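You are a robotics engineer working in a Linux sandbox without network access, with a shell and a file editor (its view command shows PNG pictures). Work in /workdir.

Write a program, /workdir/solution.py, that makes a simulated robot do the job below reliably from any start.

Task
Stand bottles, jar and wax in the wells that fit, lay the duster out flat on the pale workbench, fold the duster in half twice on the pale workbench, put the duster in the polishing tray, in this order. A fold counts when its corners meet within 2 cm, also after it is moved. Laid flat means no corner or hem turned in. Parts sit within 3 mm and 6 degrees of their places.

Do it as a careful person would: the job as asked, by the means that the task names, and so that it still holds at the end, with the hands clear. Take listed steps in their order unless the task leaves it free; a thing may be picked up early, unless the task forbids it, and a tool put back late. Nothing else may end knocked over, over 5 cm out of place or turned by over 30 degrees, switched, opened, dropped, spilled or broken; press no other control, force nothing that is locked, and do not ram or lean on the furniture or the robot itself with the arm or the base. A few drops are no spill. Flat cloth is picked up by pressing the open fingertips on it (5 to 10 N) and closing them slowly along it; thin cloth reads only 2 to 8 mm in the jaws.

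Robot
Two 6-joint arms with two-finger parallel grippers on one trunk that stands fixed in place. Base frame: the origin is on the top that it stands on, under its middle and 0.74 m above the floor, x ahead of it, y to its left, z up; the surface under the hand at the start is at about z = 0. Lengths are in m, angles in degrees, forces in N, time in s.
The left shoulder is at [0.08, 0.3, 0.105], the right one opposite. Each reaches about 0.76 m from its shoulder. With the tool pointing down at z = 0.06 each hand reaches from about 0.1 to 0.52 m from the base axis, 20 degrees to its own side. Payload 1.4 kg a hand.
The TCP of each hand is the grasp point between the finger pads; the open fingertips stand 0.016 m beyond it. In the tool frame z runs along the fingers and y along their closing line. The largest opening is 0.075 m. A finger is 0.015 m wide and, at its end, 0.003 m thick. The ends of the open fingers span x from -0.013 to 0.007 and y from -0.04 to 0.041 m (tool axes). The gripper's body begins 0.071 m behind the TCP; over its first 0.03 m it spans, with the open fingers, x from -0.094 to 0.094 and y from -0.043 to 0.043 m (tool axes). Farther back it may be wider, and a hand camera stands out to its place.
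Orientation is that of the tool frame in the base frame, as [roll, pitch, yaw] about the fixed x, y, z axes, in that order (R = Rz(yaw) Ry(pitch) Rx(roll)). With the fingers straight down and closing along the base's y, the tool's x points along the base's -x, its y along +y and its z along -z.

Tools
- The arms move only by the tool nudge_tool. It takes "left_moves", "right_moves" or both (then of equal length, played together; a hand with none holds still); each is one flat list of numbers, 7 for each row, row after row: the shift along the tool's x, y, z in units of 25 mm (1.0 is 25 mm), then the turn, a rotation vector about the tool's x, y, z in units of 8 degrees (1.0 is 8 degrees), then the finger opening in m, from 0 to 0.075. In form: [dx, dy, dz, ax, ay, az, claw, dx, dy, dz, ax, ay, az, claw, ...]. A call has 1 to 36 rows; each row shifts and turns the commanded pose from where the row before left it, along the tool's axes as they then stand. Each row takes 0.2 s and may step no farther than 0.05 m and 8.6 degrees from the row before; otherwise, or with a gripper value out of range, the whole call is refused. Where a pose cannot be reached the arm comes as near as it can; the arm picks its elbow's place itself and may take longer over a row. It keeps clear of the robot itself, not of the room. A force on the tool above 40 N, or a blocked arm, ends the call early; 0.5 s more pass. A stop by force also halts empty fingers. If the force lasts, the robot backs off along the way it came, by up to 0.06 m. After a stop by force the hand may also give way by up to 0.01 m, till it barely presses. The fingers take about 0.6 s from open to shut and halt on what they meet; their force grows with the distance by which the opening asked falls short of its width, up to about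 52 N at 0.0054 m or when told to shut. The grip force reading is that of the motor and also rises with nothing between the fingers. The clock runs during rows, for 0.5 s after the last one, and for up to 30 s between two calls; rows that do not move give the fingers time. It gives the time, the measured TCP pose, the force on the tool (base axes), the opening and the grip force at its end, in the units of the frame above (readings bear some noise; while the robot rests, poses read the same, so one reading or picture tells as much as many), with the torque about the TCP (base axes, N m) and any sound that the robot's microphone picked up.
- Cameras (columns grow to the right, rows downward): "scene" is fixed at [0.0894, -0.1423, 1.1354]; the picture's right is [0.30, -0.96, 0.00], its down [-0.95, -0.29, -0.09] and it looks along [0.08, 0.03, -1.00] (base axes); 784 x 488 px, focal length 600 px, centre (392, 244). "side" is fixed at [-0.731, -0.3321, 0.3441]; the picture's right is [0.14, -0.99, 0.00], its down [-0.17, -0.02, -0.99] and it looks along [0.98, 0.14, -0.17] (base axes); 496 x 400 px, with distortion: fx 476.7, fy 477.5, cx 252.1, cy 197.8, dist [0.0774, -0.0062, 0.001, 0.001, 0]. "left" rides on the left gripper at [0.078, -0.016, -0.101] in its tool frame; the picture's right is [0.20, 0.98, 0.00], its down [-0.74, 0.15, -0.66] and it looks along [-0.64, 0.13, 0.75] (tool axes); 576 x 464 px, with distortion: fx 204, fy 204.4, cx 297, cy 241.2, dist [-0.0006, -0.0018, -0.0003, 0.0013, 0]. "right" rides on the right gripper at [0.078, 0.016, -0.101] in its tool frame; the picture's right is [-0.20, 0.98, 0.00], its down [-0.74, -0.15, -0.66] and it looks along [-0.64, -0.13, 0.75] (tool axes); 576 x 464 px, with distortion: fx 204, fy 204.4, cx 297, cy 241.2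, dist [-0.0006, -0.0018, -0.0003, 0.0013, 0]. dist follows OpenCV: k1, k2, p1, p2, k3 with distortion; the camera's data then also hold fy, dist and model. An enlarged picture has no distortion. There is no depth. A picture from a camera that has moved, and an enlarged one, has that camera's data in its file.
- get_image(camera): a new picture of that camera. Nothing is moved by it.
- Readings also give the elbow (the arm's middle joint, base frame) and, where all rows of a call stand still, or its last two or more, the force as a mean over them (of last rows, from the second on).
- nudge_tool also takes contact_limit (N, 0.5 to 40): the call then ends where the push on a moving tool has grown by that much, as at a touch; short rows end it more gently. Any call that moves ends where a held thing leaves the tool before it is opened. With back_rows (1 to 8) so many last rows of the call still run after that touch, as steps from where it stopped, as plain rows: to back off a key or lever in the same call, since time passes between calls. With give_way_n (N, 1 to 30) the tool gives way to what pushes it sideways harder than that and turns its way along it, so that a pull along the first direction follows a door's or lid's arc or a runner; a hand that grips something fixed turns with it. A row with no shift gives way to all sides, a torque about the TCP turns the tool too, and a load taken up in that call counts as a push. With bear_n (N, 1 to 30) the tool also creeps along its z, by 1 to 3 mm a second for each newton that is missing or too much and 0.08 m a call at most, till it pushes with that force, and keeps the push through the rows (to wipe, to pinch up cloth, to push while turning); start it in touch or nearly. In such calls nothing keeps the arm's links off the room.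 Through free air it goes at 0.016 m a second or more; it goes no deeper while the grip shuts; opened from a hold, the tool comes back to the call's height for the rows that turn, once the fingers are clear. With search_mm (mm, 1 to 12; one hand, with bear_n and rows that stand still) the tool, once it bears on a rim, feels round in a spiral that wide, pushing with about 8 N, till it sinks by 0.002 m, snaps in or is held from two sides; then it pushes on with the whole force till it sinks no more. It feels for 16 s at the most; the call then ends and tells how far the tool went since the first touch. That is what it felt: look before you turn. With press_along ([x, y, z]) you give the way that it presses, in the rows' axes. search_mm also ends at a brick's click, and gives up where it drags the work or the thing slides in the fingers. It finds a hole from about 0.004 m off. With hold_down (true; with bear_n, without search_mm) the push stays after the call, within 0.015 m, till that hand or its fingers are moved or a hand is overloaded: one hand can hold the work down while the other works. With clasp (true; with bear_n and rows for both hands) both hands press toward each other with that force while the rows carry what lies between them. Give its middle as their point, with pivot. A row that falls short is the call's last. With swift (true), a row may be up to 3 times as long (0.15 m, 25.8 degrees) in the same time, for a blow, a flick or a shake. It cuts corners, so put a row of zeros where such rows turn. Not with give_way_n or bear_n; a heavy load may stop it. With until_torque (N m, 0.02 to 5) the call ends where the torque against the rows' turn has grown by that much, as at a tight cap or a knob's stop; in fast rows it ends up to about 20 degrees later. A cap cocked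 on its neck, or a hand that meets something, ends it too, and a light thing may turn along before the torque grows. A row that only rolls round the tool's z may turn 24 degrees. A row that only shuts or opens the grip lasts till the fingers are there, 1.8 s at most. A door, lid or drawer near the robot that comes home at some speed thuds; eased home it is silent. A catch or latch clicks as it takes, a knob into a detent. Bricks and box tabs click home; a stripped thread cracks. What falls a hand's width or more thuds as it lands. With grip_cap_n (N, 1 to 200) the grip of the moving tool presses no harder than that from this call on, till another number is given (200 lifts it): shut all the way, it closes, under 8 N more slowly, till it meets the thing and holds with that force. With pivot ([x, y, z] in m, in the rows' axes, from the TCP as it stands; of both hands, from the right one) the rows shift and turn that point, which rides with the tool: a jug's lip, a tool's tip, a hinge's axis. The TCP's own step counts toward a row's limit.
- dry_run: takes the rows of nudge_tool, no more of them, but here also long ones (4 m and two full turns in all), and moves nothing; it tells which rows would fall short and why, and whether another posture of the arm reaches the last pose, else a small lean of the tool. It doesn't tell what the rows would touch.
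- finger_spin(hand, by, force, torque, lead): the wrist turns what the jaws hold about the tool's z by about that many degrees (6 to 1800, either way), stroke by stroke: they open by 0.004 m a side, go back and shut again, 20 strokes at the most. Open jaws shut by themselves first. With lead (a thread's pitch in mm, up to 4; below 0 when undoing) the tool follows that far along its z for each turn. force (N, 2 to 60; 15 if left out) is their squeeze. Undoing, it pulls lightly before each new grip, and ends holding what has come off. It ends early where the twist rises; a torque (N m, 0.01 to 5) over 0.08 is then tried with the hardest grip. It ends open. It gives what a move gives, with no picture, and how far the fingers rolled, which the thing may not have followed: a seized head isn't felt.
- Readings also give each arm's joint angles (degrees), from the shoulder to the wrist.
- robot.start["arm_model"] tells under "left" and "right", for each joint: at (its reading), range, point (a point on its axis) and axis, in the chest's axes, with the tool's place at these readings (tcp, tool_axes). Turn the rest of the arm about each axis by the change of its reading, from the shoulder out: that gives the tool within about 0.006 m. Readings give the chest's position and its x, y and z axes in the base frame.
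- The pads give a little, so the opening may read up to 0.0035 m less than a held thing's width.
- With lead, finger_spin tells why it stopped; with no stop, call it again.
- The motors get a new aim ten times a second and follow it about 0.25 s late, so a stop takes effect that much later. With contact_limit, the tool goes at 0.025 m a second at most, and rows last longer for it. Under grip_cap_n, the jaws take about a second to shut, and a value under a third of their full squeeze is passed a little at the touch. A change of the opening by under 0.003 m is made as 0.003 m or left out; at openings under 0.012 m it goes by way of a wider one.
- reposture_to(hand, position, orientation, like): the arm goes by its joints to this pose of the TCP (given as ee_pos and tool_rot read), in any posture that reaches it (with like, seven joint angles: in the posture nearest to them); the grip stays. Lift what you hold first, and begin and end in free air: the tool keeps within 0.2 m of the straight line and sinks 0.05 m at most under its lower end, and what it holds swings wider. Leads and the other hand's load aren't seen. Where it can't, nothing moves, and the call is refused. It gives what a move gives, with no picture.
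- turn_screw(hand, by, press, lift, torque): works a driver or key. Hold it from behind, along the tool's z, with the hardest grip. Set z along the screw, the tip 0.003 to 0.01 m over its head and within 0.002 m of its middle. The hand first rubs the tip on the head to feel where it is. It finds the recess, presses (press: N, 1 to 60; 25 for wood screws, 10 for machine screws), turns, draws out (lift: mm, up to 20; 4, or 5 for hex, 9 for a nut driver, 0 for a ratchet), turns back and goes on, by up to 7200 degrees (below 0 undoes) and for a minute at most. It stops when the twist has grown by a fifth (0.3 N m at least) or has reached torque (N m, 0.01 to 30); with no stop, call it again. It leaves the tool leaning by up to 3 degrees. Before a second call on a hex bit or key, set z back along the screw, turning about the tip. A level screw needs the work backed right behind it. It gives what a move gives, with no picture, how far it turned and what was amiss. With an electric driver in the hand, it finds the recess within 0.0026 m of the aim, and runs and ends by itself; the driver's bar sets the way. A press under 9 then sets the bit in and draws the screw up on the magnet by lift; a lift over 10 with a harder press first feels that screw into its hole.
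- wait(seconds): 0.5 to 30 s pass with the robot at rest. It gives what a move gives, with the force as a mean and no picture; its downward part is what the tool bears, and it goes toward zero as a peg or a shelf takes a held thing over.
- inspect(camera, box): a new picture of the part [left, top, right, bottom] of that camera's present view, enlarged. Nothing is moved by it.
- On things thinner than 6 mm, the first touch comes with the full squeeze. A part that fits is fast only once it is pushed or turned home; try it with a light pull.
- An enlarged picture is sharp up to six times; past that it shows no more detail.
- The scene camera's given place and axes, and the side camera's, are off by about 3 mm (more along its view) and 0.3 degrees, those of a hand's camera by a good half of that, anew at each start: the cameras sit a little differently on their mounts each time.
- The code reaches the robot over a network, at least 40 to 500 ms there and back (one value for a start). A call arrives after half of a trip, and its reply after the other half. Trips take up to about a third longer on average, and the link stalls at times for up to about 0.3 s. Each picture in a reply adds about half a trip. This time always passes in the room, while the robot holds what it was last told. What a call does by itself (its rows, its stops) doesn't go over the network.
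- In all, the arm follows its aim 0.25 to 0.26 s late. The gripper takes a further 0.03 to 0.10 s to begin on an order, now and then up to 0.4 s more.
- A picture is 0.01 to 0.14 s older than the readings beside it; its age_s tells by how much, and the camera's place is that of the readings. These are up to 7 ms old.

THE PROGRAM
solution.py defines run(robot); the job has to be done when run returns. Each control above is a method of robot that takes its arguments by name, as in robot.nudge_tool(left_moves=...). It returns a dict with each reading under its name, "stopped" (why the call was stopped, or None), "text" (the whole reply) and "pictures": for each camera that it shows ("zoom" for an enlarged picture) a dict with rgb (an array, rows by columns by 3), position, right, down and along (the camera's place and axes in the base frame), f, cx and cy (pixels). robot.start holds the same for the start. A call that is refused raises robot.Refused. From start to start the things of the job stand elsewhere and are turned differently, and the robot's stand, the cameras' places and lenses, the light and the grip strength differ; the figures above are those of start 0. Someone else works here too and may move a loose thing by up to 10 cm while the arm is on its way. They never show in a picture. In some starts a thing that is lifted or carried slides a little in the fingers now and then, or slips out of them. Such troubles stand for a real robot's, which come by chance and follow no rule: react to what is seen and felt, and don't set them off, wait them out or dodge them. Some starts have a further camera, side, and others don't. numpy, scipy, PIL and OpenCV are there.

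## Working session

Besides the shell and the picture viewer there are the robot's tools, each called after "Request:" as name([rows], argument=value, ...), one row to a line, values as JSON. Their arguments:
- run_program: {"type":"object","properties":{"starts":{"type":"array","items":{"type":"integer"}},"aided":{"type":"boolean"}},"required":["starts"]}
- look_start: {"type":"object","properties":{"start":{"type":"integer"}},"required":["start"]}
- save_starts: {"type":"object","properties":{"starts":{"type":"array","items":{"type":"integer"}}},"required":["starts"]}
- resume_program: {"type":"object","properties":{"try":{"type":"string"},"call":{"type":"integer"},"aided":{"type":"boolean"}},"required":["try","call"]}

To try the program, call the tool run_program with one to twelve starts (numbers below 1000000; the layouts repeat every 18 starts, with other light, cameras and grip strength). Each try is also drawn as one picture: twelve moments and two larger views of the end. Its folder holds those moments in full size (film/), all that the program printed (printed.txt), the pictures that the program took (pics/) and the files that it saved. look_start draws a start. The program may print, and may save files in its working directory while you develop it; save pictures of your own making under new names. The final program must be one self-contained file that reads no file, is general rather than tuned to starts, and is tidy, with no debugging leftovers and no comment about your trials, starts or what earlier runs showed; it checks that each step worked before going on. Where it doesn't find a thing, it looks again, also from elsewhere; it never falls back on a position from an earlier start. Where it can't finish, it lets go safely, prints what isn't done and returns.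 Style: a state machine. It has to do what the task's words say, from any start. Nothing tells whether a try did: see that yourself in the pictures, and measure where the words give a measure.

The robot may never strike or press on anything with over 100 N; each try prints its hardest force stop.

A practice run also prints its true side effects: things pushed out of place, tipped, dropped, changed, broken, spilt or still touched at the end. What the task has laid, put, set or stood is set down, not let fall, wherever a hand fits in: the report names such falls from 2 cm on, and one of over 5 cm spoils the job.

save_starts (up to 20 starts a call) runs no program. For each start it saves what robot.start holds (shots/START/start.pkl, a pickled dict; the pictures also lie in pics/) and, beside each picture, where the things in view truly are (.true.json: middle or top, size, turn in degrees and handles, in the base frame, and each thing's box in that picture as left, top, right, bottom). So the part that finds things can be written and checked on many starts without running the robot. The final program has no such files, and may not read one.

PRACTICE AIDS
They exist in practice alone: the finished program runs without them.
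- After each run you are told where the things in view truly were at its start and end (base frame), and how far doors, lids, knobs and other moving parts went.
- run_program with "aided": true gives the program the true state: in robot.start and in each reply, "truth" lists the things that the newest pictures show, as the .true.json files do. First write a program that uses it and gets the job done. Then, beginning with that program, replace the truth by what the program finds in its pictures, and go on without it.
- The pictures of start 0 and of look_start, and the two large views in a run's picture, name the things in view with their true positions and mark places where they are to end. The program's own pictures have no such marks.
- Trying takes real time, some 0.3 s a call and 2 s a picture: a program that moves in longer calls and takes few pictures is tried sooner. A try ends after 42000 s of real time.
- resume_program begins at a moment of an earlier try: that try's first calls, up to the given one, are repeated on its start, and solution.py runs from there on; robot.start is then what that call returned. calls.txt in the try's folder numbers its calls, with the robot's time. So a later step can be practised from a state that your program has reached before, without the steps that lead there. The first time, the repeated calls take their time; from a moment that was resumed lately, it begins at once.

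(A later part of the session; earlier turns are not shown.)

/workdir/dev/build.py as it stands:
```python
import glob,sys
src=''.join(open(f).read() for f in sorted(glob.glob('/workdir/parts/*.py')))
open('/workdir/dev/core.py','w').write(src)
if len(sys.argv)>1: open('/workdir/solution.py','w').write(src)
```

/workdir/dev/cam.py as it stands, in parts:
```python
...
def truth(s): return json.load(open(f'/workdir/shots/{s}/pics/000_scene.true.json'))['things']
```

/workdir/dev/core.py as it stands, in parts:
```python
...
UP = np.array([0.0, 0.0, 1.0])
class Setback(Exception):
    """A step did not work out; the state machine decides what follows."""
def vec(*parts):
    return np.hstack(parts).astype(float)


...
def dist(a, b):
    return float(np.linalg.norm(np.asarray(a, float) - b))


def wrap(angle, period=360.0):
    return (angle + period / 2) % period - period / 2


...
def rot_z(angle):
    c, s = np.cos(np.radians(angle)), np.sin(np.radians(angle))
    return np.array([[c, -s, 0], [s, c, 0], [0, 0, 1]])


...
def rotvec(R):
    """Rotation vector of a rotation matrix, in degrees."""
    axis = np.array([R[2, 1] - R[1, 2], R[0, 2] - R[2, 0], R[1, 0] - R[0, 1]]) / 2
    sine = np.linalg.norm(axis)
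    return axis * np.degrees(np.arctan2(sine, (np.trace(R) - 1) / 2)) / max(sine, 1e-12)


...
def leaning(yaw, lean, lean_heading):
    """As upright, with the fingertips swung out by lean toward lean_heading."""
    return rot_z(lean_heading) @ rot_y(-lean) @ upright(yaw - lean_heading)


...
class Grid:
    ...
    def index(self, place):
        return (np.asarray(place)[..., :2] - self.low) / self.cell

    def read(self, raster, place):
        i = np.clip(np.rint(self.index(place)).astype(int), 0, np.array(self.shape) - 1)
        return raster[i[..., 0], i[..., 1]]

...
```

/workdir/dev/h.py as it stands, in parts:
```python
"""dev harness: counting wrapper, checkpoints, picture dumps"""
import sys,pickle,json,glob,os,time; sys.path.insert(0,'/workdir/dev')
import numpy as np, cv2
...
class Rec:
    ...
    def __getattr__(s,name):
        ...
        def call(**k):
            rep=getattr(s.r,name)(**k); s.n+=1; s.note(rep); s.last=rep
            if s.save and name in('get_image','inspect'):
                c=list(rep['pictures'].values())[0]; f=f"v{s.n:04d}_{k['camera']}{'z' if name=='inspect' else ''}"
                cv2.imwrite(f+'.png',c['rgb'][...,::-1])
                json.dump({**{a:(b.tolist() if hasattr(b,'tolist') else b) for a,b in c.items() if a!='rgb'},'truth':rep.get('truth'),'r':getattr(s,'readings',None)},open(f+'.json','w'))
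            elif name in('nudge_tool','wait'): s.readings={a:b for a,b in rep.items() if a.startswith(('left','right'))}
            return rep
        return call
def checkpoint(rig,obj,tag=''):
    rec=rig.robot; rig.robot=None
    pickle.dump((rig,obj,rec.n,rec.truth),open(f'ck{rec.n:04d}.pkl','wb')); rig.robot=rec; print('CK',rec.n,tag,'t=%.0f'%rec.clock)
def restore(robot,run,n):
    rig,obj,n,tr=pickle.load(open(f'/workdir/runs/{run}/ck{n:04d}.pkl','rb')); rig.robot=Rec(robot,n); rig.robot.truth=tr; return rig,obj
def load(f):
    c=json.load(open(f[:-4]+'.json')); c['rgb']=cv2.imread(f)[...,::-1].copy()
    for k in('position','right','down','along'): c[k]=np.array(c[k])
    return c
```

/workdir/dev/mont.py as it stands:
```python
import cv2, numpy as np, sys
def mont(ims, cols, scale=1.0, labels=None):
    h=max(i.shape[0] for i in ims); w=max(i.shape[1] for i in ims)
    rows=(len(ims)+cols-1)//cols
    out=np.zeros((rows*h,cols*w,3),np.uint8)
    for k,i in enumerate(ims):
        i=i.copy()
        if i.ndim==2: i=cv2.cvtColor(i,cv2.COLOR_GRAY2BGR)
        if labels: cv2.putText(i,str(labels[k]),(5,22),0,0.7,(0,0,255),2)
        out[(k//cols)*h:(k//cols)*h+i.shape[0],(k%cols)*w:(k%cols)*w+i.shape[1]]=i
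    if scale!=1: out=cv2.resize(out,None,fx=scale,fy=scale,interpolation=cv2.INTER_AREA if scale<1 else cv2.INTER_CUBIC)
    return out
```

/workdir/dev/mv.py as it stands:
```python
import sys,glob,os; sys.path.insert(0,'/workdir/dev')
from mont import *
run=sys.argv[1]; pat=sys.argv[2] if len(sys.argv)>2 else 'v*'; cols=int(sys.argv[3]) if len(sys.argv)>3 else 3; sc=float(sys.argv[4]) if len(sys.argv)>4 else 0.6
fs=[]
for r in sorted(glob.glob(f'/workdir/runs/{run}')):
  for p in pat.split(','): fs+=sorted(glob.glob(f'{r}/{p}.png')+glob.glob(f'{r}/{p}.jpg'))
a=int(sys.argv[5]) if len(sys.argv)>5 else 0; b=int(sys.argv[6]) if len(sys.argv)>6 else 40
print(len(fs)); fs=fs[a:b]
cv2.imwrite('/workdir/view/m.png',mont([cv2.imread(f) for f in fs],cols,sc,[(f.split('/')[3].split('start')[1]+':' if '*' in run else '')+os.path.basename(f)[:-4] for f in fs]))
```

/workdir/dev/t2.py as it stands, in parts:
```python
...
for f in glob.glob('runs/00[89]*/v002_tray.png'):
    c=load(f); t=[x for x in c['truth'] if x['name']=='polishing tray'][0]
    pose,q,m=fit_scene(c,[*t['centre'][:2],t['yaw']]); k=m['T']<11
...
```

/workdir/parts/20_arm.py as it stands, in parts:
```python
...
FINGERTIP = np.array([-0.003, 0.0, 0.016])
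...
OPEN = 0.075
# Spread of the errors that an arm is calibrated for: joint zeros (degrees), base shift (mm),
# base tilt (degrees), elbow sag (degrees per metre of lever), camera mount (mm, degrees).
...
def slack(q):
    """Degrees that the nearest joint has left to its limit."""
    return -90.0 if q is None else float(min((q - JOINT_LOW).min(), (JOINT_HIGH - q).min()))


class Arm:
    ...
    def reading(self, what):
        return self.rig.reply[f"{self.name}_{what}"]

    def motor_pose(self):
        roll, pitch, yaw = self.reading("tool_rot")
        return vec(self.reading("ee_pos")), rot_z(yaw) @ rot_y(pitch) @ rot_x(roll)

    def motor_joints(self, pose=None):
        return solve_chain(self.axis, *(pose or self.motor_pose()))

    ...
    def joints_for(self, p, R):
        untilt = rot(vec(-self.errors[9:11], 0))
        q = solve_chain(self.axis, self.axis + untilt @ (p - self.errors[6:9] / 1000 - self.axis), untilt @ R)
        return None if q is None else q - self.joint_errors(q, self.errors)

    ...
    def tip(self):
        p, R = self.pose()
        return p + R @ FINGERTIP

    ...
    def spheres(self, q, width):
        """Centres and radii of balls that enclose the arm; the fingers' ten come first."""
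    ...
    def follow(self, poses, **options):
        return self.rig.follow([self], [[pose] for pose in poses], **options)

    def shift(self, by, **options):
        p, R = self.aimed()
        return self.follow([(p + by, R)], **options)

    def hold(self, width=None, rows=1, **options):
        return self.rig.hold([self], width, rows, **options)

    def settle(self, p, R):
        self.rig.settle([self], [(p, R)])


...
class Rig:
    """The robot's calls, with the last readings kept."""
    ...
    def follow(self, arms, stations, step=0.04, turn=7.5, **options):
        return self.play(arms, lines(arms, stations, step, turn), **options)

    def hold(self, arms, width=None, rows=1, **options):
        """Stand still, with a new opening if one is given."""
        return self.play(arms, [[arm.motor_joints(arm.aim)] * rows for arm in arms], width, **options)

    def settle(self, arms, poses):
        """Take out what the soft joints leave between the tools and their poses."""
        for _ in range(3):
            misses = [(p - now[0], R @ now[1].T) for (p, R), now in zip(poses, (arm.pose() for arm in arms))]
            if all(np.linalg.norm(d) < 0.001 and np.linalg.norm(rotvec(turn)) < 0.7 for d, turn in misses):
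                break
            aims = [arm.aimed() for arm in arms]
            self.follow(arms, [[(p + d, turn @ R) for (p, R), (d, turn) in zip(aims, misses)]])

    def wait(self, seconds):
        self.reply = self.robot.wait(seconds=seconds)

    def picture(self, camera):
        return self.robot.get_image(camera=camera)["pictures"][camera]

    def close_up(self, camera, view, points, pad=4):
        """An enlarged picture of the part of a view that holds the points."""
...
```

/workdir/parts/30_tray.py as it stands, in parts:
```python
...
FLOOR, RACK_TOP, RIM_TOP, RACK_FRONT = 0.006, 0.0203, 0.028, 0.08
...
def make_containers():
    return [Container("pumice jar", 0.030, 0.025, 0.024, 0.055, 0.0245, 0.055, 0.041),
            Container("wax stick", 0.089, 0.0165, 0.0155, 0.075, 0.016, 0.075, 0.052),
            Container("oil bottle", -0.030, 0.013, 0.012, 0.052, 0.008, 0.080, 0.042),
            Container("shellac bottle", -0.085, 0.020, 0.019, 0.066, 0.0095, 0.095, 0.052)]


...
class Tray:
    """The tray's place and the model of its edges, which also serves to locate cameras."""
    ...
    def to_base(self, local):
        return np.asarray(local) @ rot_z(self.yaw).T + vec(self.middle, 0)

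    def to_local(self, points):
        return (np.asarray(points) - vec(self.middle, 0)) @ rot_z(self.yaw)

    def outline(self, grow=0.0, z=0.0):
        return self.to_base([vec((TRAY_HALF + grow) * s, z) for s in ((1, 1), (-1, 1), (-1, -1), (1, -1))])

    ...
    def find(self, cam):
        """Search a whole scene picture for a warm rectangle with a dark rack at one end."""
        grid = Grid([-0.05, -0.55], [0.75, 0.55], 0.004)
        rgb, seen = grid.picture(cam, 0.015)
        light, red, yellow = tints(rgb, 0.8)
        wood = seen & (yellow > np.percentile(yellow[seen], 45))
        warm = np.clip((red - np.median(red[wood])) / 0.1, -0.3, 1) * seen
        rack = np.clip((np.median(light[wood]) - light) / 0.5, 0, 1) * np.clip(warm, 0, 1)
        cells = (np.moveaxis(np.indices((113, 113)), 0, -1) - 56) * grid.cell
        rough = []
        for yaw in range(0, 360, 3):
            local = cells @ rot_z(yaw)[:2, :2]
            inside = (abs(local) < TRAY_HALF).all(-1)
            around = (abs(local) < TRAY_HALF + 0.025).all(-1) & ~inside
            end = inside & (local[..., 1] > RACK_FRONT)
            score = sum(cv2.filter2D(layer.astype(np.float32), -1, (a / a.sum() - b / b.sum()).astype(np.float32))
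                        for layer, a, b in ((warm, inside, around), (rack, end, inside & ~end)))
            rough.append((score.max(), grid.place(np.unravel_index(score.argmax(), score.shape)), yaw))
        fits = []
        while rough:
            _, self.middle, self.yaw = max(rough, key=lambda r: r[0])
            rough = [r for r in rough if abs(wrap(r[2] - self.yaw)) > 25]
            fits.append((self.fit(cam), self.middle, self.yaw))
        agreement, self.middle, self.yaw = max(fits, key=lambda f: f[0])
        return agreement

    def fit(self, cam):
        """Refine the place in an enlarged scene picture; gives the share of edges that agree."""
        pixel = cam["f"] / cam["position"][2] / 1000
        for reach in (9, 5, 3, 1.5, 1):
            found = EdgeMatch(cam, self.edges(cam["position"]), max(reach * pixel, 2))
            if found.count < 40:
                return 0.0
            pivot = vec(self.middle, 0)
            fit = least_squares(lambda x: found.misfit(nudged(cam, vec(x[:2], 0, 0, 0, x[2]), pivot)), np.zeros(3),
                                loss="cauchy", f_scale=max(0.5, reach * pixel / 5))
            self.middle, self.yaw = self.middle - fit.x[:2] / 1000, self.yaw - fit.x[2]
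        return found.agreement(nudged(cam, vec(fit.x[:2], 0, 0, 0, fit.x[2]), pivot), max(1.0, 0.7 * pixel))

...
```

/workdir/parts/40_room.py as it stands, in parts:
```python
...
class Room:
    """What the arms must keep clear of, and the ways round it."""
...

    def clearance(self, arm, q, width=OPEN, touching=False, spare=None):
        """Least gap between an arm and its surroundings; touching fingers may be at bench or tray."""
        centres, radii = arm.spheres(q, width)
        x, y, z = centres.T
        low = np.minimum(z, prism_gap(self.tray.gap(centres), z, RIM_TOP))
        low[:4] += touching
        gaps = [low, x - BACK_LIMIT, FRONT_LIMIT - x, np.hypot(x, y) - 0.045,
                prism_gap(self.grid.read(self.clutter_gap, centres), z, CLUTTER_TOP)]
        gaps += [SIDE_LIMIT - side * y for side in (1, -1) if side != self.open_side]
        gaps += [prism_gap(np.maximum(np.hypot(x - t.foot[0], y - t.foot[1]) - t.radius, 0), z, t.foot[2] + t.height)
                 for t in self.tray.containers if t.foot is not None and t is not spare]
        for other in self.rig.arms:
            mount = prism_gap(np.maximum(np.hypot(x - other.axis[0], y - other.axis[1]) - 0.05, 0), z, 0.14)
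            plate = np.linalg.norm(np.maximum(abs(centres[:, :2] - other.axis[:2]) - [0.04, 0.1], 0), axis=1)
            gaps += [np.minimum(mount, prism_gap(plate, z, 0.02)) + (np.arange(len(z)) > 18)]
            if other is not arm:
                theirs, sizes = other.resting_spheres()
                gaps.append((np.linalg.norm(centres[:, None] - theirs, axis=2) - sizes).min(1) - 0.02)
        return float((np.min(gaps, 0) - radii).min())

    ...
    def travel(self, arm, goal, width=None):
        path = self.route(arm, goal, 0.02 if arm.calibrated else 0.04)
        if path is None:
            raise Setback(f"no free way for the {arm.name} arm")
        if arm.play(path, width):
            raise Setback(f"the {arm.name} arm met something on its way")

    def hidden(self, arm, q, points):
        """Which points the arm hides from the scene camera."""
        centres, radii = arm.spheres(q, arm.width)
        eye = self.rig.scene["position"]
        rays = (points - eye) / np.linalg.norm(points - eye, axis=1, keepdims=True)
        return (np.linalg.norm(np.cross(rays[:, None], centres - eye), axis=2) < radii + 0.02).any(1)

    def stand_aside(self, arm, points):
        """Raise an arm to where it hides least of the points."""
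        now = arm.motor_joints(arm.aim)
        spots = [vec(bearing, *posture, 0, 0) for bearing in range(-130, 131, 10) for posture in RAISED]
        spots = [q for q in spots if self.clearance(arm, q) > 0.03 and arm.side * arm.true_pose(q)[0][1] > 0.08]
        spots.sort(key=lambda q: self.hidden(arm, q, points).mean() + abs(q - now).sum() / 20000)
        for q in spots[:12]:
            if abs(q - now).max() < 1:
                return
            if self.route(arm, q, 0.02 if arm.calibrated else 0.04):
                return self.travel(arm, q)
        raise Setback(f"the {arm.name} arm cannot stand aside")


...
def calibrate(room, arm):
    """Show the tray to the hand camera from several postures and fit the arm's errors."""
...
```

```bash
cd /workdir; python3 - <<'E'
p='parts/20_arm.py'; s=open(p).read()
a=s.index("        for _ in range(3):\n            misses"); b=s.index("    def wait(self")
s=s[:a]+'''        for _ in range(3):
            if all(dist(p, now) < 0.001 and np.linalg.norm(rotvec(axes.T @ R)) < 0.7
                   for (p, R), (now, axes) in zip(poses, (arm.pose() for arm in arms))):
                break
            for arm in arms:
                arm.aim = arm.motor_pose()
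            self.follow(arms, [poses])

'''+s[b:]
open(p,'w').write(s)
E
cat > parts/50_slide.py <<'E'
# ----------------------------------------------------------- sliding the tray

RIM_SPOTS = ([(vec(side * 0.1166, y), 90) for side in (-1, 1) for y in (-0.13, -0.09, -0.04, 0.0, 0.04)]
             + [(vec(x, -0.1566), 0) for x in (-0.08, 0.0, 0.08)])


def look_at_tray(room):
    """Clear the scene camera's view of the tray and measure its place; gives the enlarged picture."""
    rig, tray = room.rig, room.tray
    room.clear_view(tray.to_base([vec(x, y, 0) for x in np.linspace(-0.13, 0.13, 6) for y in np.linspace(-0.17, 0.17, 7)]))
    view = rig.close_up("scene", rig.scene, np.vstack([tray.outline(0.02), tray.outline(0, 0.1)]))
    if tray.fit(view) < 0.5:
        if tray.find(rig.picture("scene")) < 0.4:
            raise Setback("the tray is not to be seen")
        view = rig.close_up("scene", rig.scene, np.vstack([tray.outline(0.02), tray.outline(0, 0.1)]))
        tray.fit(view)
    return view


def tray_course(tray, stops):
    """Places (x, y, yaw) of the tray, a small step apart, on its way through the stops."""
    course = [vec(tray.middle, tray.yaw)]
    for stop in stops:
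        start = course[-1]
        move = vec(stop[:2] - start[:2], wrap(stop[2] - start[2]))
        count = int(max(1, np.linalg.norm(move[:2]) / 0.012, abs(move[2]) / 3))
        course += [start + move * k / count for k in range(1, count + 1)]
    return course


def rim_pose(place, spot, yaw, lean):
    R = rot_z(place[2]) @ leaning(yaw, abs(lean), yaw + (180 if lean < 0 else 0))
    return vec(place[:2], 0) + rot_z(place[2]) @ vec(spot, 0.012) - R @ FINGERTIP, R


def best_rim_grip(room, course):
    """The arm and the poses with which one grip on the rim takes the tray farthest along its course."""
    tray, best = room.tray, (0, None, [])
    for arm, (spot, along), flip, lean in itertools.product(room.rig.arms, RIM_SPOTS, (0, 180), (0, -15, 15, -30, 30)):
        poses, least = [], 90
        for place in course:
            pose = rim_pose(place, spot, along + flip, lean)
            q = arm.joints_for(*pose)
            if min(slack(q), slack(arm.joints_for(pose[0] + 0.045 * UP, pose[1]))) < 3:
                break
            tray.put(place)
            if room.clearance(arm, q, 0.024, touching=True, others=False) < 0.006:
                break
            poses.append(pose)
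            least = min(least, slack(q))
        score = len(poses) + (min(least, 20) - abs(lean) / 3) / 40
        if len(poses) > 1 and score > best[0]:
            best = score, arm, poses
    tray.put(course[0])
    return best[1:]


def slide_tray(room, goal):
    """Slide the tray by its rim to a place (x, y, yaw), turning it where there is room to."""
    rig, tray = room.rig, room.tray
    for _ in range(8):
        turn = abs(wrap(goal[2] - tray.yaw))
        if dist(tray.middle, goal[:2]) < 0.008 and turn < 2.5:
            return
        room_to_turn = vec(0.29, np.clip(tray.middle[1], -0.08, 0.08))
        course = tray_course(tray, [vec(room_to_turn, tray.yaw), vec(room_to_turn, goal[2]), goal] if turn > 10 else [goal])
        arm, poses = best_rim_grip(room, course)
        if arm is None:
            raise Setback("no grip on the tray's rim is within reach")
        p, R = poses[0]
        room.travel(arm, arm.joints_for(p + 0.045 * UP, R), 0.024)
        arm.settle(p + 0.03 * UP, R)
        if not arm.follow([(p, R)], step=0.01, contact_limit=15):
            arm.hold(0.0)
            if 0.003 < arm.reading("width") < 0.01:
                arm.follow(poses[1:], step=0.015)
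                arm.settle(*poses[-1])
                tray.put(course[len(poses) - 1])
        arm.hold(0.024)
        arm.shift(0.04 * UP)
        look_at_tray(room)
    raise Setback("the tray did not get to its place")

E
python3 - <<'E'
p='/workdir/parts/30_tray.py'; s=open(p).read()
s=s.replace('''    def outline(self''','''    def put(self, place):
        """Note a new place (x, y, yaw); what stands in the tray goes along."""
        things = [(t, self.to_local(t.foot)) for t in self.containers if t.foot is not None]
        self.middle, self.yaw = place[:2], place[2]
        for thing, local in things:
            thing.foot = self.to_base(local)

    def outline(self''')
s=s.replace("            self.middle, self.yaw = self.middle - fit.x[:2] / 1000, self.yaw - fit.x[2]","            self.put(vec(self.middle - fit.x[:2] / 1000, self.yaw - fit.x[2]))")
s=s.replace('''            _, self.middle, self.yaw = max(rough, key=lambda r: r[0])''','''            self.put(vec(*max(rough, key=lambda r: r[0])[1:]))''')
s=s.replace('''        agreement, self.middle, self.yaw = max(fits, key=lambda f: f[0])
''','''        agreement, *place = max(fits, key=lambda f: f[0])
        self.put(vec(*place))
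''')
open(p,'w').write(s)
p='/workdir/parts/40_room.py'; s=open(p).read()
s=s.replace("touching=False, spare=None):","touching=False, spare=None, others=True):").replace("            if other is not arm:","            if others and other is not arm:")
s=s.replace('''    def stand_aside(self''','''    def clear_view(self, points):
        for arm in sorted(self.rig.arms, key=lambda a: a.tip()[2]):
            if self.hidden(arm, arm.motor_joints(arm.aim), points).any() or arm.tip()[2] < 0.15:
                self.stand_aside(arm, points)

    def stand_aside(self''')
open(p,'w').write(s)
E
python3 dev/build.py
cat > solution.py <<'E'
import sys; sys.path.insert(0,'/workdir/dev')
from h import *; from core import *
def run(robot):
    rec=Rec(robot); rig=Rig(rec); tray=Tray(make_containers()); room=Room(rig,tray)
    tray.find(rig.scene)
    tt=[t for t in robot.start['truth'] if t['name']=='polishing tray' and 'centre' in t][0]
    for th in tray.containers:
        th.foot=tray.to_base((np.array(rec.truth[th.name]['centre'])-tt['centre'])@rot_z(tt['yaw'])*[1,1,0]+[0,0,FLOOR])
    look_at_tray(room)
    room.open_side=1 if rec.truth['duster']['centre'][1]>0 else -1
    for a in rig.arms:
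        calibrate(room,a); print(len(a.sightings),end=' '); room.stand_aside(a,tray.outline())
    checkpoint(rig,room,'calibrated')
    t=time.process_time()
    slide_tray(room,vec(0.28,-0.295*room.open_side,tray.yaw+wrap(90-tray.yaw,180))); print(tray.middle,tray.yaw,time.process_time()-t)
    checkpoint(rig,room,'parked')
E
```

```text
(no output)
```

Request:
run_program(starts=[0,9,4,1,15,16], aided=true)

```text
start 0: the program crashed; ended at 99 s after 60 calls; force stops 0; side effects: none; picture: runs/024_start0/film.png
truly, at the start (base frame, m): polishing tray middle [0.227, -0.056, 0.014], turned 86.0 degrees; shellac bottle middle [0.216, 0.0, 0.054], turned 86.0 degrees; oil bottle middle [0.318, -0.113, 0.046], turned 86.0 degrees; pumice jar middle [0.315, -0.017, 0.034], turned 86.0 degrees; wax stick middle [0.219, -0.101, 0.044], turned 86.0 degrees; duster middle [0.281, -0.543, 0.02], its own corners [[0.243, -0.427, 0.001], [0.34, -0.489, 0.001], [0.264, -0.643, 0.001], [0.31, -0.592, 0.065]], 23% lying open; pale workbench top [0.34, -0.345, 0.0], turned 90.0 degrees; polishing tray top [0.263, -0.059, 0.006], turned 86.0 degrees; bass port middle [0.415, -0.25, -0.301], turned -90.0 degrees; tweeter middle [0.415, -0.325, -0.311], turned -90.0 degrees; woofer middle [0.415, -0.41, -0.303], turned -90.0 degrees
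truly, at the end (base frame, m): polishing tray middle [0.227, -0.056, 0.014], turned 86.0 degrees; shellac bottle middle [0.216, 0.0, 0.054], turned 86.0 degrees; oil bottle middle [0.318, -0.113, 0.046], turned 86.0 degrees; pumice jar middle [0.315, -0.017, 0.034], turned 86.0 degrees; wax stick middle [0.219, -0.101, 0.044], turned 86.0 degrees; duster middle [0.281, -0.543, 0.02], its own corners [[0.243, -0.427, 0.001], [0.34, -0.489, 0.001], [0.264, -0.643, 0.001], [0.31, -0.592, 0.065]], 23% lying open; pale workbench top [0.34, -0.345, 0.0], turned 90.0 degrees; polishing tray top [0.263, -0.059, 0.006], turned 86.0 degrees
9 8 CK 59 calibrated t=96
Traceback (most recent call last):
  File "solution.py", line 15, in run
    slide_tray(room,vec(0.28,-0.295*room.open_side,tray.yaw+wrap(90-tray.yaw,180))); print(tray.middle,tray.yaw,time.process_time()-t)
    ~~~~~~~~~~^^^^^^^^^^^^^^^^^^^^^^^^^^^^^^^^^^^^^^^^^^^^^^^^^^^^^^^^^^^^^^^^^^^^^
  File "/workdir/dev/core.py", line 905, in slide_tray
    room.travel(arm, arm.joints_for(p + 0.045 * UP, R), 0.024)
    ~~~~~~~~~~~^^^^^^^^^^^^^^^^^^^^^^^^^^^^^^^^^^^^^^^^^^^^^^^
  File "/workdir/dev/core.py", line 739, in travel
    raise Setback(f"the {arm.name} arm met something on its way")
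core.Setback: the left arm met something on its way

start 9: the program ran to its end; ended at 111 s after 72 calls; force stops 0; side effects: none; picture: runs/024_start9/film.png
truly, at the start (base frame, m): polishing tray middle [0.243, -0.012, 0.014], turned 29.0 degrees; shellac bottle middle [0.284, 0.028, 0.054], turned 29.0 degrees; oil bottle middle [0.244, -0.119, 0.046], turned 29.0 degrees; pumice jar middle [0.323, -0.065, 0.034], turned 29.0 degrees; wax stick middle [0.201, -0.029, 0.044], turned 29.0 degrees; duster middle [0.294, 0.571, 0.017], its own corners [[0.241, 0.458, 0.001], [0.215, 0.587, 0.001], [0.411, 0.645, 0.001], [0.406, 0.59, 0.001]], 27% lying open; pale workbench top [0.16, 0.345, 0.0], turned -90.0 degrees; polishing tray top [0.26, -0.043, 0.006], turned 29.0 degrees
truly, at the end (base frame, m): polishing tray middle [0.274, -0.292, 0.014], turned 89.0 degrees; shellac bottle middle [0.259, -0.237, 0.054], turned 89.0 degrees; oil bottle middle [0.368, -0.343, 0.046], turned 89.0 degrees; pumice jar middle [0.359, -0.248, 0.034], turned 89.0 degrees; wax stick middle [0.268, -0.337, 0.044], turned 89.0 degrees; duster middle [0.294, 0.571, 0.017], its own corners [[0.241, 0.458, 0.001], [0.215, 0.587, 0.001], [0.411, 0.645, 0.001], [0.406, 0.59, 0.001]], 27% lying open; pale workbench top [0.16, 0.345, 0.0], turned -90.0 degrees; polishing tray top [0.31, -0.292, 0.006], turned 89.0 degrees
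9 9 CK 59 calibrated t=85
[ 0.278 -0.291] 89.37525192317948 0.8248046949999992
CK 72 parked t=110

start 4: the program crashed; ended at 111 s after 76 calls; force stops 0; side effects: none; picture: runs/024_start4/film.png
truly, at the start (base frame, m): polishing tray middle [0.382, 0.024, 0.014], turned -172.0 degrees; shellac bottle middle [0.33, 0.001, 0.054], turned -172.0 degrees; oil bottle middle [0.417, 0.125, 0.046], turned -172.0 degrees; pumice jar middle [0.325, 0.101, 0.034], turned -172.0 degrees; wax stick middle [0.427, 0.025, 0.044], turned -172.0 degrees; duster middle [0.226, 0.581, 0.02], its own corners [[0.245, 0.476, 0.001], [0.156, 0.554, 0.001], [0.193, 0.681, 0.023], [0.217, 0.659, 0.017]], 20% lying open; pale workbench top [0.16, 0.345, 0.0], turned -90.0 degrees; polishing tray top [0.376, 0.059, 0.006], turned -172.0 degrees
truly, at the end (base frame, m): polishing tray middle [0.294, -0.276, 0.014], turned -88.0 degrees; shellac bottle middle [0.31, -0.33, 0.054], turned -88.0 degrees; oil bottle middle [0.197, -0.229, 0.046], turned -88.0 degrees; pumice jar middle [0.21, -0.323, 0.034], turned -88.0 degrees; wax stick middle [0.297, -0.231, 0.044], turned -88.0 degrees; duster middle [0.226, 0.581, 0.02], its own corners [[0.245, 0.476, 0.001], [0.156, 0.554, 0.001], [0.193, 0.681, 0.023], [0.217, 0.659, 0.017]], 20% lying open; pale workbench top [0.16, 0.345, 0.0], turned -90.0 degrees; polishing tray top [0.258, -0.277, 0.006], turned -88.0 degrees
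9 9 CK 59 calibrated t=82
Traceback (most recent call last):
  File "solution.py", line 15, in run
    slide_tray(room,vec(0.28,-0.295*room.open_side,tray.yaw+wrap(90-tray.yaw,180))); print(tray.middle,tray.yaw,time.process_time()-t)
    ~~~~~~~~~~^^^^^^^^^^^^^^^^^^^^^^^^^^^^^^^^^^^^^^^^^^^^^^^^^^^^^^^^^^^^^^^^^^^^^
  File "/workdir/dev/core.py", line 915, in slide_tray
    look_at_tray(room)
    ~~~~~~~~~~~~^^^^^^
  File "/workdir/dev/core.py", line 848, in look_at_tray
    raise Setback("the tray is not to be seen")
core.Setback: the tray is not to be seen

start 1: the program crashed; ended at 128 s after 86 calls; force stops 0; side effects: none; picture: runs/024_start1/film.png
truly, at the start (base frame, m): polishing tray middle [0.242, -0.007, 0.014], turned -164.0 degrees; shellac bottle middle [0.193, -0.037, 0.054], turned -164.0 degrees; oil bottle middle [0.263, 0.098, 0.046], turned -164.0 degrees; pumice jar middle [0.175, 0.061, 0.034], turned -164.0 degrees; wax stick middle [0.286, 0.0, 0.044], turned -164.0 degrees; duster middle [0.223, 0.576, 0.02], its own corners [[0.174, 0.469, 0.001], [0.145, 0.593, 0.001], [0.358, 0.639, 0.002], [0.277, 0.607, 0.062]], 25% lying open; pale workbench top [0.06, 0.345, 0.0], turned -90.0 degrees; polishing tray top [0.232, 0.027, 0.006], turned -164.0 degrees
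truly, at the end (base frame, m): polishing tray middle [0.283, -0.27, 0.014], turned -88.0 degrees; shellac bottle middle [0.3, -0.324, 0.054], turned -88.0 degrees; oil bottle middle [0.187, -0.222, 0.046], turned -88.0 degrees; pumice jar middle [0.2, -0.317, 0.034], turned -88.0 degrees; wax stick middle [0.287, -0.225, 0.044], turned -88.0 degrees; duster middle [0.223, 0.576, 0.02], its own corners [[0.174, 0.469, 0.001], [0.145, 0.593, 0.001], [0.358, 0.639, 0.002], [0.277, 0.607, 0.062]], 25% lying open; pale workbench top [0.06, 0.345, 0.0], turned -90.0 degrees; polishing tray top [0.247, -0.271, 0.006], turned -88.0 degrees
9 9 CK 59 calibrated t=84
Traceback (most recent call last):
  File "solution.py", line 15, in run
    slide_tray(room,vec(0.28,-0.295*room.open_side,tray.yaw+wrap(90-tray.yaw,180))); print(tray.middle,tray.yaw,time.process_time()-t)
    ~~~~~~~~~~^^^^^^^^^^^^^^^^^^^^^^^^^^^^^^^^^^^^^^^^^^^^^^^^^^^^^^^^^^^^^^^^^^^^^
  File "/workdir/dev/core.py", line 915, in slide_tray
    look_at_tray(room)
    ~~~~~~~~~~~~^^^^^^
  File "/workdir/dev/core.py", line 848, in look_at_tray
    raise Setback("the tray is not to be seen")
core.Setback: the tray is not to be seen

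start 15: the program ran to its end; ended at 224 s after 153 calls; force stops 0; side effects: none; picture: runs/024_start15/film.png
truly, at the start (base frame, m): polishing tray middle [0.386, 0.134, 0.014], turned 53.0 degrees; shellac bottle middle [0.408, 0.186, 0.054], turned 53.0 degrees; oil bottle middle [0.432, 0.036, 0.046], turned 53.0 degrees; pumice jar middle [0.481, 0.118, 0.034], turned 53.0 degrees; wax stick middle [0.355, 0.101, 0.044], turned 53.0 degrees; duster middle [0.297, 0.564, 0.021], its own corners [[0.282, 0.448, 0.001], [0.23, 0.575, 0.001], [0.358, 0.601, 0.007], [0.353, 0.652, 0.026]], 21% lying open; pale workbench top [0.21, 0.395, 0.0], turned -90.0 degrees; polishing tray top [0.415, 0.112, 0.006], turned 53.0 degrees
truly, at the end (base frame, m): polishing tray middle [0.27, -0.283, 0.014], turned 88.0 degrees; shellac bottle middle [0.257, -0.227, 0.054], turned 88.0 degrees; oil bottle middle [0.363, -0.336, 0.046], turned 88.0 degrees; pumice jar middle [0.356, -0.241, 0.034], turned 88.0 degrees; wax stick middle [0.264, -0.328, 0.044], turned 88.0 degrees; duster middle [0.297, 0.564, 0.021], its own corners [[0.282, 0.448, 0.001], [0.23, 0.575, 0.001], [0.358, 0.601, 0.007], [0.353, 0.652, 0.026]], 21% lying open; pale workbench top [0.21, 0.395, 0.0], turned -90.0 degrees; polishing tray top [0.306, -0.284, 0.006], turned 88.0 degrees
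9 9 CK 59 calibrated t=87
[ 0.276 -0.288] 88.15273745968581 2.7115955990000007
CK 153 parked t=223

start 16: the program ran to its end; ended at 137 s after 74 calls; force stops 0; side effects: none; picture: runs/024_start16/film.png
truly, at the start (base frame, m): polishing tray middle [0.417, -0.046, 0.014], turned 0.0 degrees; shellac bottle middle [0.472, -0.032, 0.054], turned 0.0 degrees; oil bottle middle [0.366, -0.141, 0.046], turned 0.0 degrees; pumice jar middle [0.461, -0.132, 0.034], turned 0.0 degrees; wax stick middle [0.372, -0.041, 0.044], turned 0.0 degrees; duster middle [0.305, 0.494, 0.02], its own corners [[0.237, 0.385, 0.001], [0.207, 0.503, 0.001], [0.406, 0.573, 0.001], [0.457, 0.503, 0.001]], 27% lying open; pale workbench top [0.21, 0.245, 0.0], turned -90.0 degrees; polishing tray top [0.416, -0.082, 0.006], turned 0.0 degrees; yellow plug middle [0.435, 0.653, 0.007], turned 90.0 degrees; yellow lead middle [0.526, 0.68, 0.003]; yellow plug middle [0.435, 0.707, 0.007], turned 90.0 degrees
truly, at the end (base frame, m): polishing tray middle [0.271, -0.289, 0.014], turned -90.0 degrees; shellac bottle middle [0.286, -0.344, 0.054], turned -90.0 degrees; oil bottle middle [0.175, -0.239, 0.046], turned -90.0 degrees; pumice jar middle [0.186, -0.334, 0.034], turned -90.0 degrees; wax stick middle [0.275, -0.244, 0.044], turned -90.0 degrees; duster middle [0.305, 0.494, 0.02], its own corners [[0.237, 0.385, 0.001], [0.207, 0.503, 0.001], [0.406, 0.573, 0.001], [0.457, 0.503, 0.001]], 27% lying open; pale workbench top [0.21, 0.245, 0.0], turned -90.0 degrees; polishing tray top [0.235, -0.289, 0.006], turned -90.0 degrees
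9 9 CK 59 calibrated t=101
[ 0.279 -0.295] 270.04657232200304 0.9226737699999994
CK 74 parked t=136
```

```bash
cd /workdir; tail -3 runs/024_start0/calls.txt; python3 - <<'E'
import sys,glob; sys.path.insert(0,'dev')
from mont import *
fs=[sorted(glob.glob(f'runs/024_start{s}/v*scene*.png'))[-1] for s in(4,1,15,16)]+[sorted(glob.glob('runs/024_start0/film/*'))[-1]]
print(fs); cv2.imwrite('view/m.png',mont([cv2.resize(cv2.imread(f),(600,374)) for f in fs],3))
E
ls runs/024_start0/film
```

```text
58 91.7 s get_image
59 95.7 s nudge_tool
60 98.8 s nudge_tool
['runs/024_start4/v0076_scene.png', 'runs/024_start1/v0086_scene.png', 'runs/024_start15/v0153_scenez.png', 'runs/024_start16/v0074_scenez.png', 'runs/024_start0/film/11_99s.png']
00_0s.png
01_6s.png
02_16s.png
03_24s.png
04_31s.png
05_44s.png
06_53s.png
07_66s.png
08_72s.png
09_79s.png
10_96s.png
11_99s.png
```

View /workdir/view/m.png

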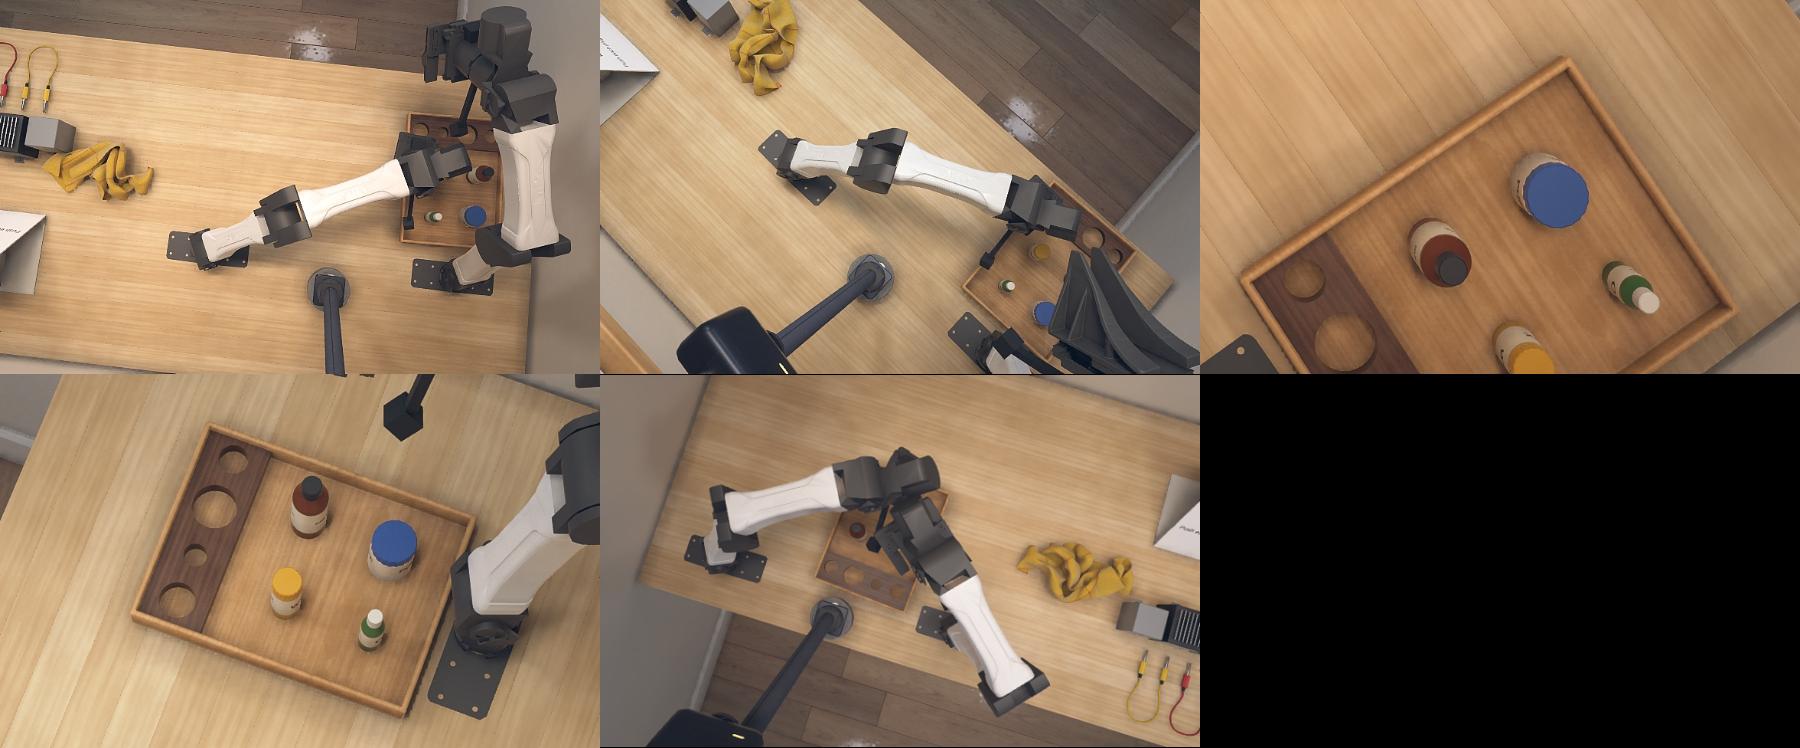

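```bash
cd /workdir; tail -18 runs/024_start4/calls.txt | tr '\n' ';'; python3 -c "
import json; r=json.load(open('runs/024_start4/v0076_scene.json'))['r']; print(r['left_ee_pos'],r['left_joint angles'],r['right_ee_pos'])"; python3 dev/mv.py 024_start4 'film/0[89]*,film/1*' 4 0.5
```

```text
59 82.0 s nudge_tool;60 85.4 s nudge_tool;61 86.4 s nudge_tool;62 87.2 s nudge_tool;63 88.0 s nudge_tool;64 89.8 s nudge_tool;65 90.8 s nudge_tool;66 98.7 s nudge_tool;67 103.9 s nudge_tool;68 104.7 s nudge_tool;69 105.5 s nudge_tool;70 106.3 s nudge_tool;71 107.3 s nudge_tool;72 108.2 s nudge_tool;73 109.4 s nudge_tool;74 110.3 s nudge_tool;75 110.4 s inspect;76 110.7 s get_image;[0.306, -0.1257, 0.0958] [63.2, 46.6, 0.0, 45.6, 74.0, 111.4, 53.5] [0.4792, -0.1482, 0.3093]
4
```

View /workdir/view/m.png

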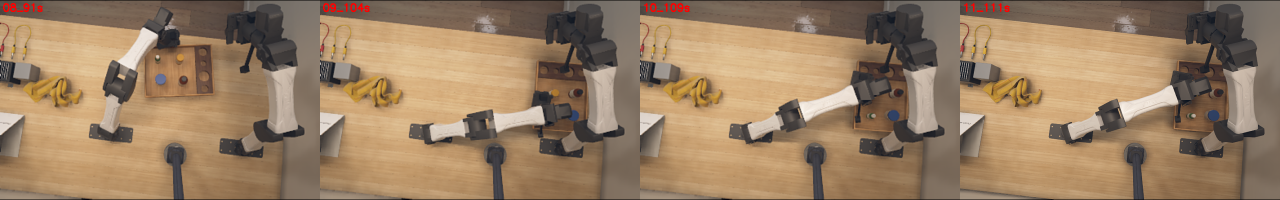

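```bash
cd /workdir; python3 - <<'E'
p='dev/h.py'; s=open(p).read()
s=s.replace("            elif name in('nudge_tool','wait'): s.readings=","""            if name in('nudge_tool','wait'):
                odd=[l for l in rep['text'].split('\\n') if l.strip() and not l.startswith(('clock','left_','right_','chest','left joints','right joints','stops so far'))]
                if odd: print(f'   !{s.n}',' | '.join(odd)[:330])
            if name in('nudge_tool','wait'): s.readings=""")
open(p,'w').write(s)
E
cat > solution.py <<'E'
import sys; sys.path.insert(0,'/workdir/dev')
from h import *; from core import *
def run(robot):
    rig,room=restore(robot,'024_start4',59); tray=room.tray
    o=rig.play
    def play(arms,paths,*a,**k):
        r=o(arms,paths,*a,**k); print(rig.robot.n,arms[0].name,len(paths[0]),paths[0][-1].round(),arms[0].motor_joints().round()); return r
    rig.play=play
    slide_tray(room,vec(0.28,-0.295*room.open_side,tray.yaw+wrap(90-tray.yaw,180))); print(tray.middle,tray.yaw)
E
```

```text
(no output)
```

Request:
resume_program(try="024_start4", call=59)

```text
start 4: the program crashed; ended at 109 s after 15 calls; force stops 0; side effects: none; picture: runs/025_start4/film.png
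truly, at the start (base frame, m): polishing tray middle [0.382, 0.024, 0.014], turned -172.0 degrees; shellac bottle middle [0.33, 0.001, 0.054], turned -172.0 degrees; oil bottle middle [0.417, 0.125, 0.046], turned -172.0 degrees; pumice jar middle [0.325, 0.101, 0.034], turned -172.0 degrees; wax stick middle [0.427, 0.025, 0.044], turned -172.0 degrees; duster middle [0.226, 0.581, 0.02], its own corners [[0.245, 0.476, 0.001], [0.156, 0.554, 0.001], [0.193, 0.681, 0.023], [0.217, 0.659, 0.017]], 20% lying open; pale workbench top [0.16, 0.345, 0.0], turned -90.0 degrees; polishing tray top [0.376, 0.059, 0.006], turned -172.0 degrees
truly, at the end (base frame, m): polishing tray middle [0.295, -0.279, 0.014], turned -88.0 degrees; shellac bottle middle [0.311, -0.333, 0.054], turned -88.0 degrees; oil bottle middle [0.198, -0.231, 0.046], turned -88.0 degrees; pumice jar middle [0.211, -0.326, 0.034], turned -88.0 degrees; wax stick middle [0.298, -0.233, 0.044], turned -88.0 degrees; duster middle [0.226, 0.581, 0.02], its own corners [[0.245, 0.476, 0.001], [0.156, 0.554, 0.001], [0.193, 0.681, 0.023], [0.217, 0.659, 0.017]], 20% lying open; pale workbench top [0.16, 0.345, 0.0], turned -90.0 degrees; polishing tray top [0.259, -0.28, 0.006], turned -88.0 degrees
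60 left 11 [-21.  42.  60.  65.  26.  60.] [-21.  42.  60.  66.  26.  59.]
61 left 1 [-21.  42.  64.  62.  26.  60.] [-21.  42.  64.  61.  26.  60.]
62 left 4 [-21.  43.  69.  56.  26.  60.] [-21.  43.  70.  55.  26.  60.]
63 left 1 [-21.  43.  69.  56.  26.  60.] [-21.  43.  70.  55.  26.  60.]
65 left 59 [-73.  50.  56.  68. -29. -68.] [-73.  49.  58.  67. -30. -69.]
66 left 1 [-73.  50.  56.  68. -29. -68.] [-73.  50.  56.  68. -30. -68.]
67 left 1 [-73.  50.  56.  68. -29. -68.] [-73.  50.  56.  68. -30. -68.]
68 left 1 [-73.  50.  56.  68. -29. -68.] [-73.  50.  55.  68. -29. -68.]
69 left 1 [-73.  50.  56.  68. -29. -68.] [-73.  51.  55.  68. -28. -65.]
70 left 1 [-73.  51.  46.  77. -29. -68.] [-73.  51.  45.  76. -26. -65.]
   !71 left hand out of reach, approached as far as the arm can: row 3 (row 3: the arm would meet the other arm; short by 0.043 m and 2.0 degrees)
71 left 11 [-20.  20.  45.  70.   0.   0.] [-63.  48.  43.  77. -20. -53.]
   !72 right hand out of reach, approached as far as the arm can: row 1 (row 1: the arm would meet the other arm; short by 0.034 m and 5.0 degrees)
72 right 8 [ 10. -10.  35.  65.   0.   0.] [20. 20. 44. 70. -0.  0.]
Traceback (most recent call last):
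  File "solution.py", line 9, in run
    slide_tray(room,vec(0.28,-0.295*room.open_side,tray.yaw+wrap(90-tray.yaw,180))); print(tray.middle,tray.yaw)
    ~~~~~~~~~~^^^^^^^^^^^^^^^^^^^^^^^^^^^^^^^^^^^^^^^^^^^^^^^^^^^^^^^^^^^^^^^^^^^^^
  File "/workdir/dev/core.py", line 915, in slide_tray
    look_at_tray(room)
    ~~~~~~~~~~~~^^^^^^
  File "/workdir/dev/core.py", line 848, in look_at_tray
    raise Setback("the tray is not to be seen")
core.Setback: the tray is not to be seen
```

```bash
cd /workdir; python3 - <<'E'
import sys; sys.path.insert(0,'dev')
from h import *; from core import *
rig,room,n,tr=pickle.load(open('runs/024_start4/ck0059.pkl','rb'))
L,R=rig.arms
for ql,qr in (([-63,48,43,77,-20,-53],[20,20,44,70,0,0]),([-73,51,46,77,-29,-68],[20,20,44,70,0,0])):
    a,ra=L.spheres(vec(ql),0.024); b,rb=R.spheres(vec(qr),0.075)
    D=np.linalg.norm(a[:,None]-b,axis=2)-ra[:,None]-rb; i,j=np.unravel_index(D.argmin(),D.shape); print(D.min(),i,j,a[i],b[j])
r=json.load(open('runs/024_start0/v0058_right.json'))['r']; print(r['right_joint angles'])
E
```

```text
0.021906271954043228 18 14 [ 0.27  -0.112  0.337] [ 0.342 -0.168  0.327]
0.01953721356215033 18 19 [ 0.199 -0.155  0.301] [ 0.164 -0.262  0.353]
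[74.2, -0.8, 0.0, 95.9, 71.8, 95.1, -82.8]
```

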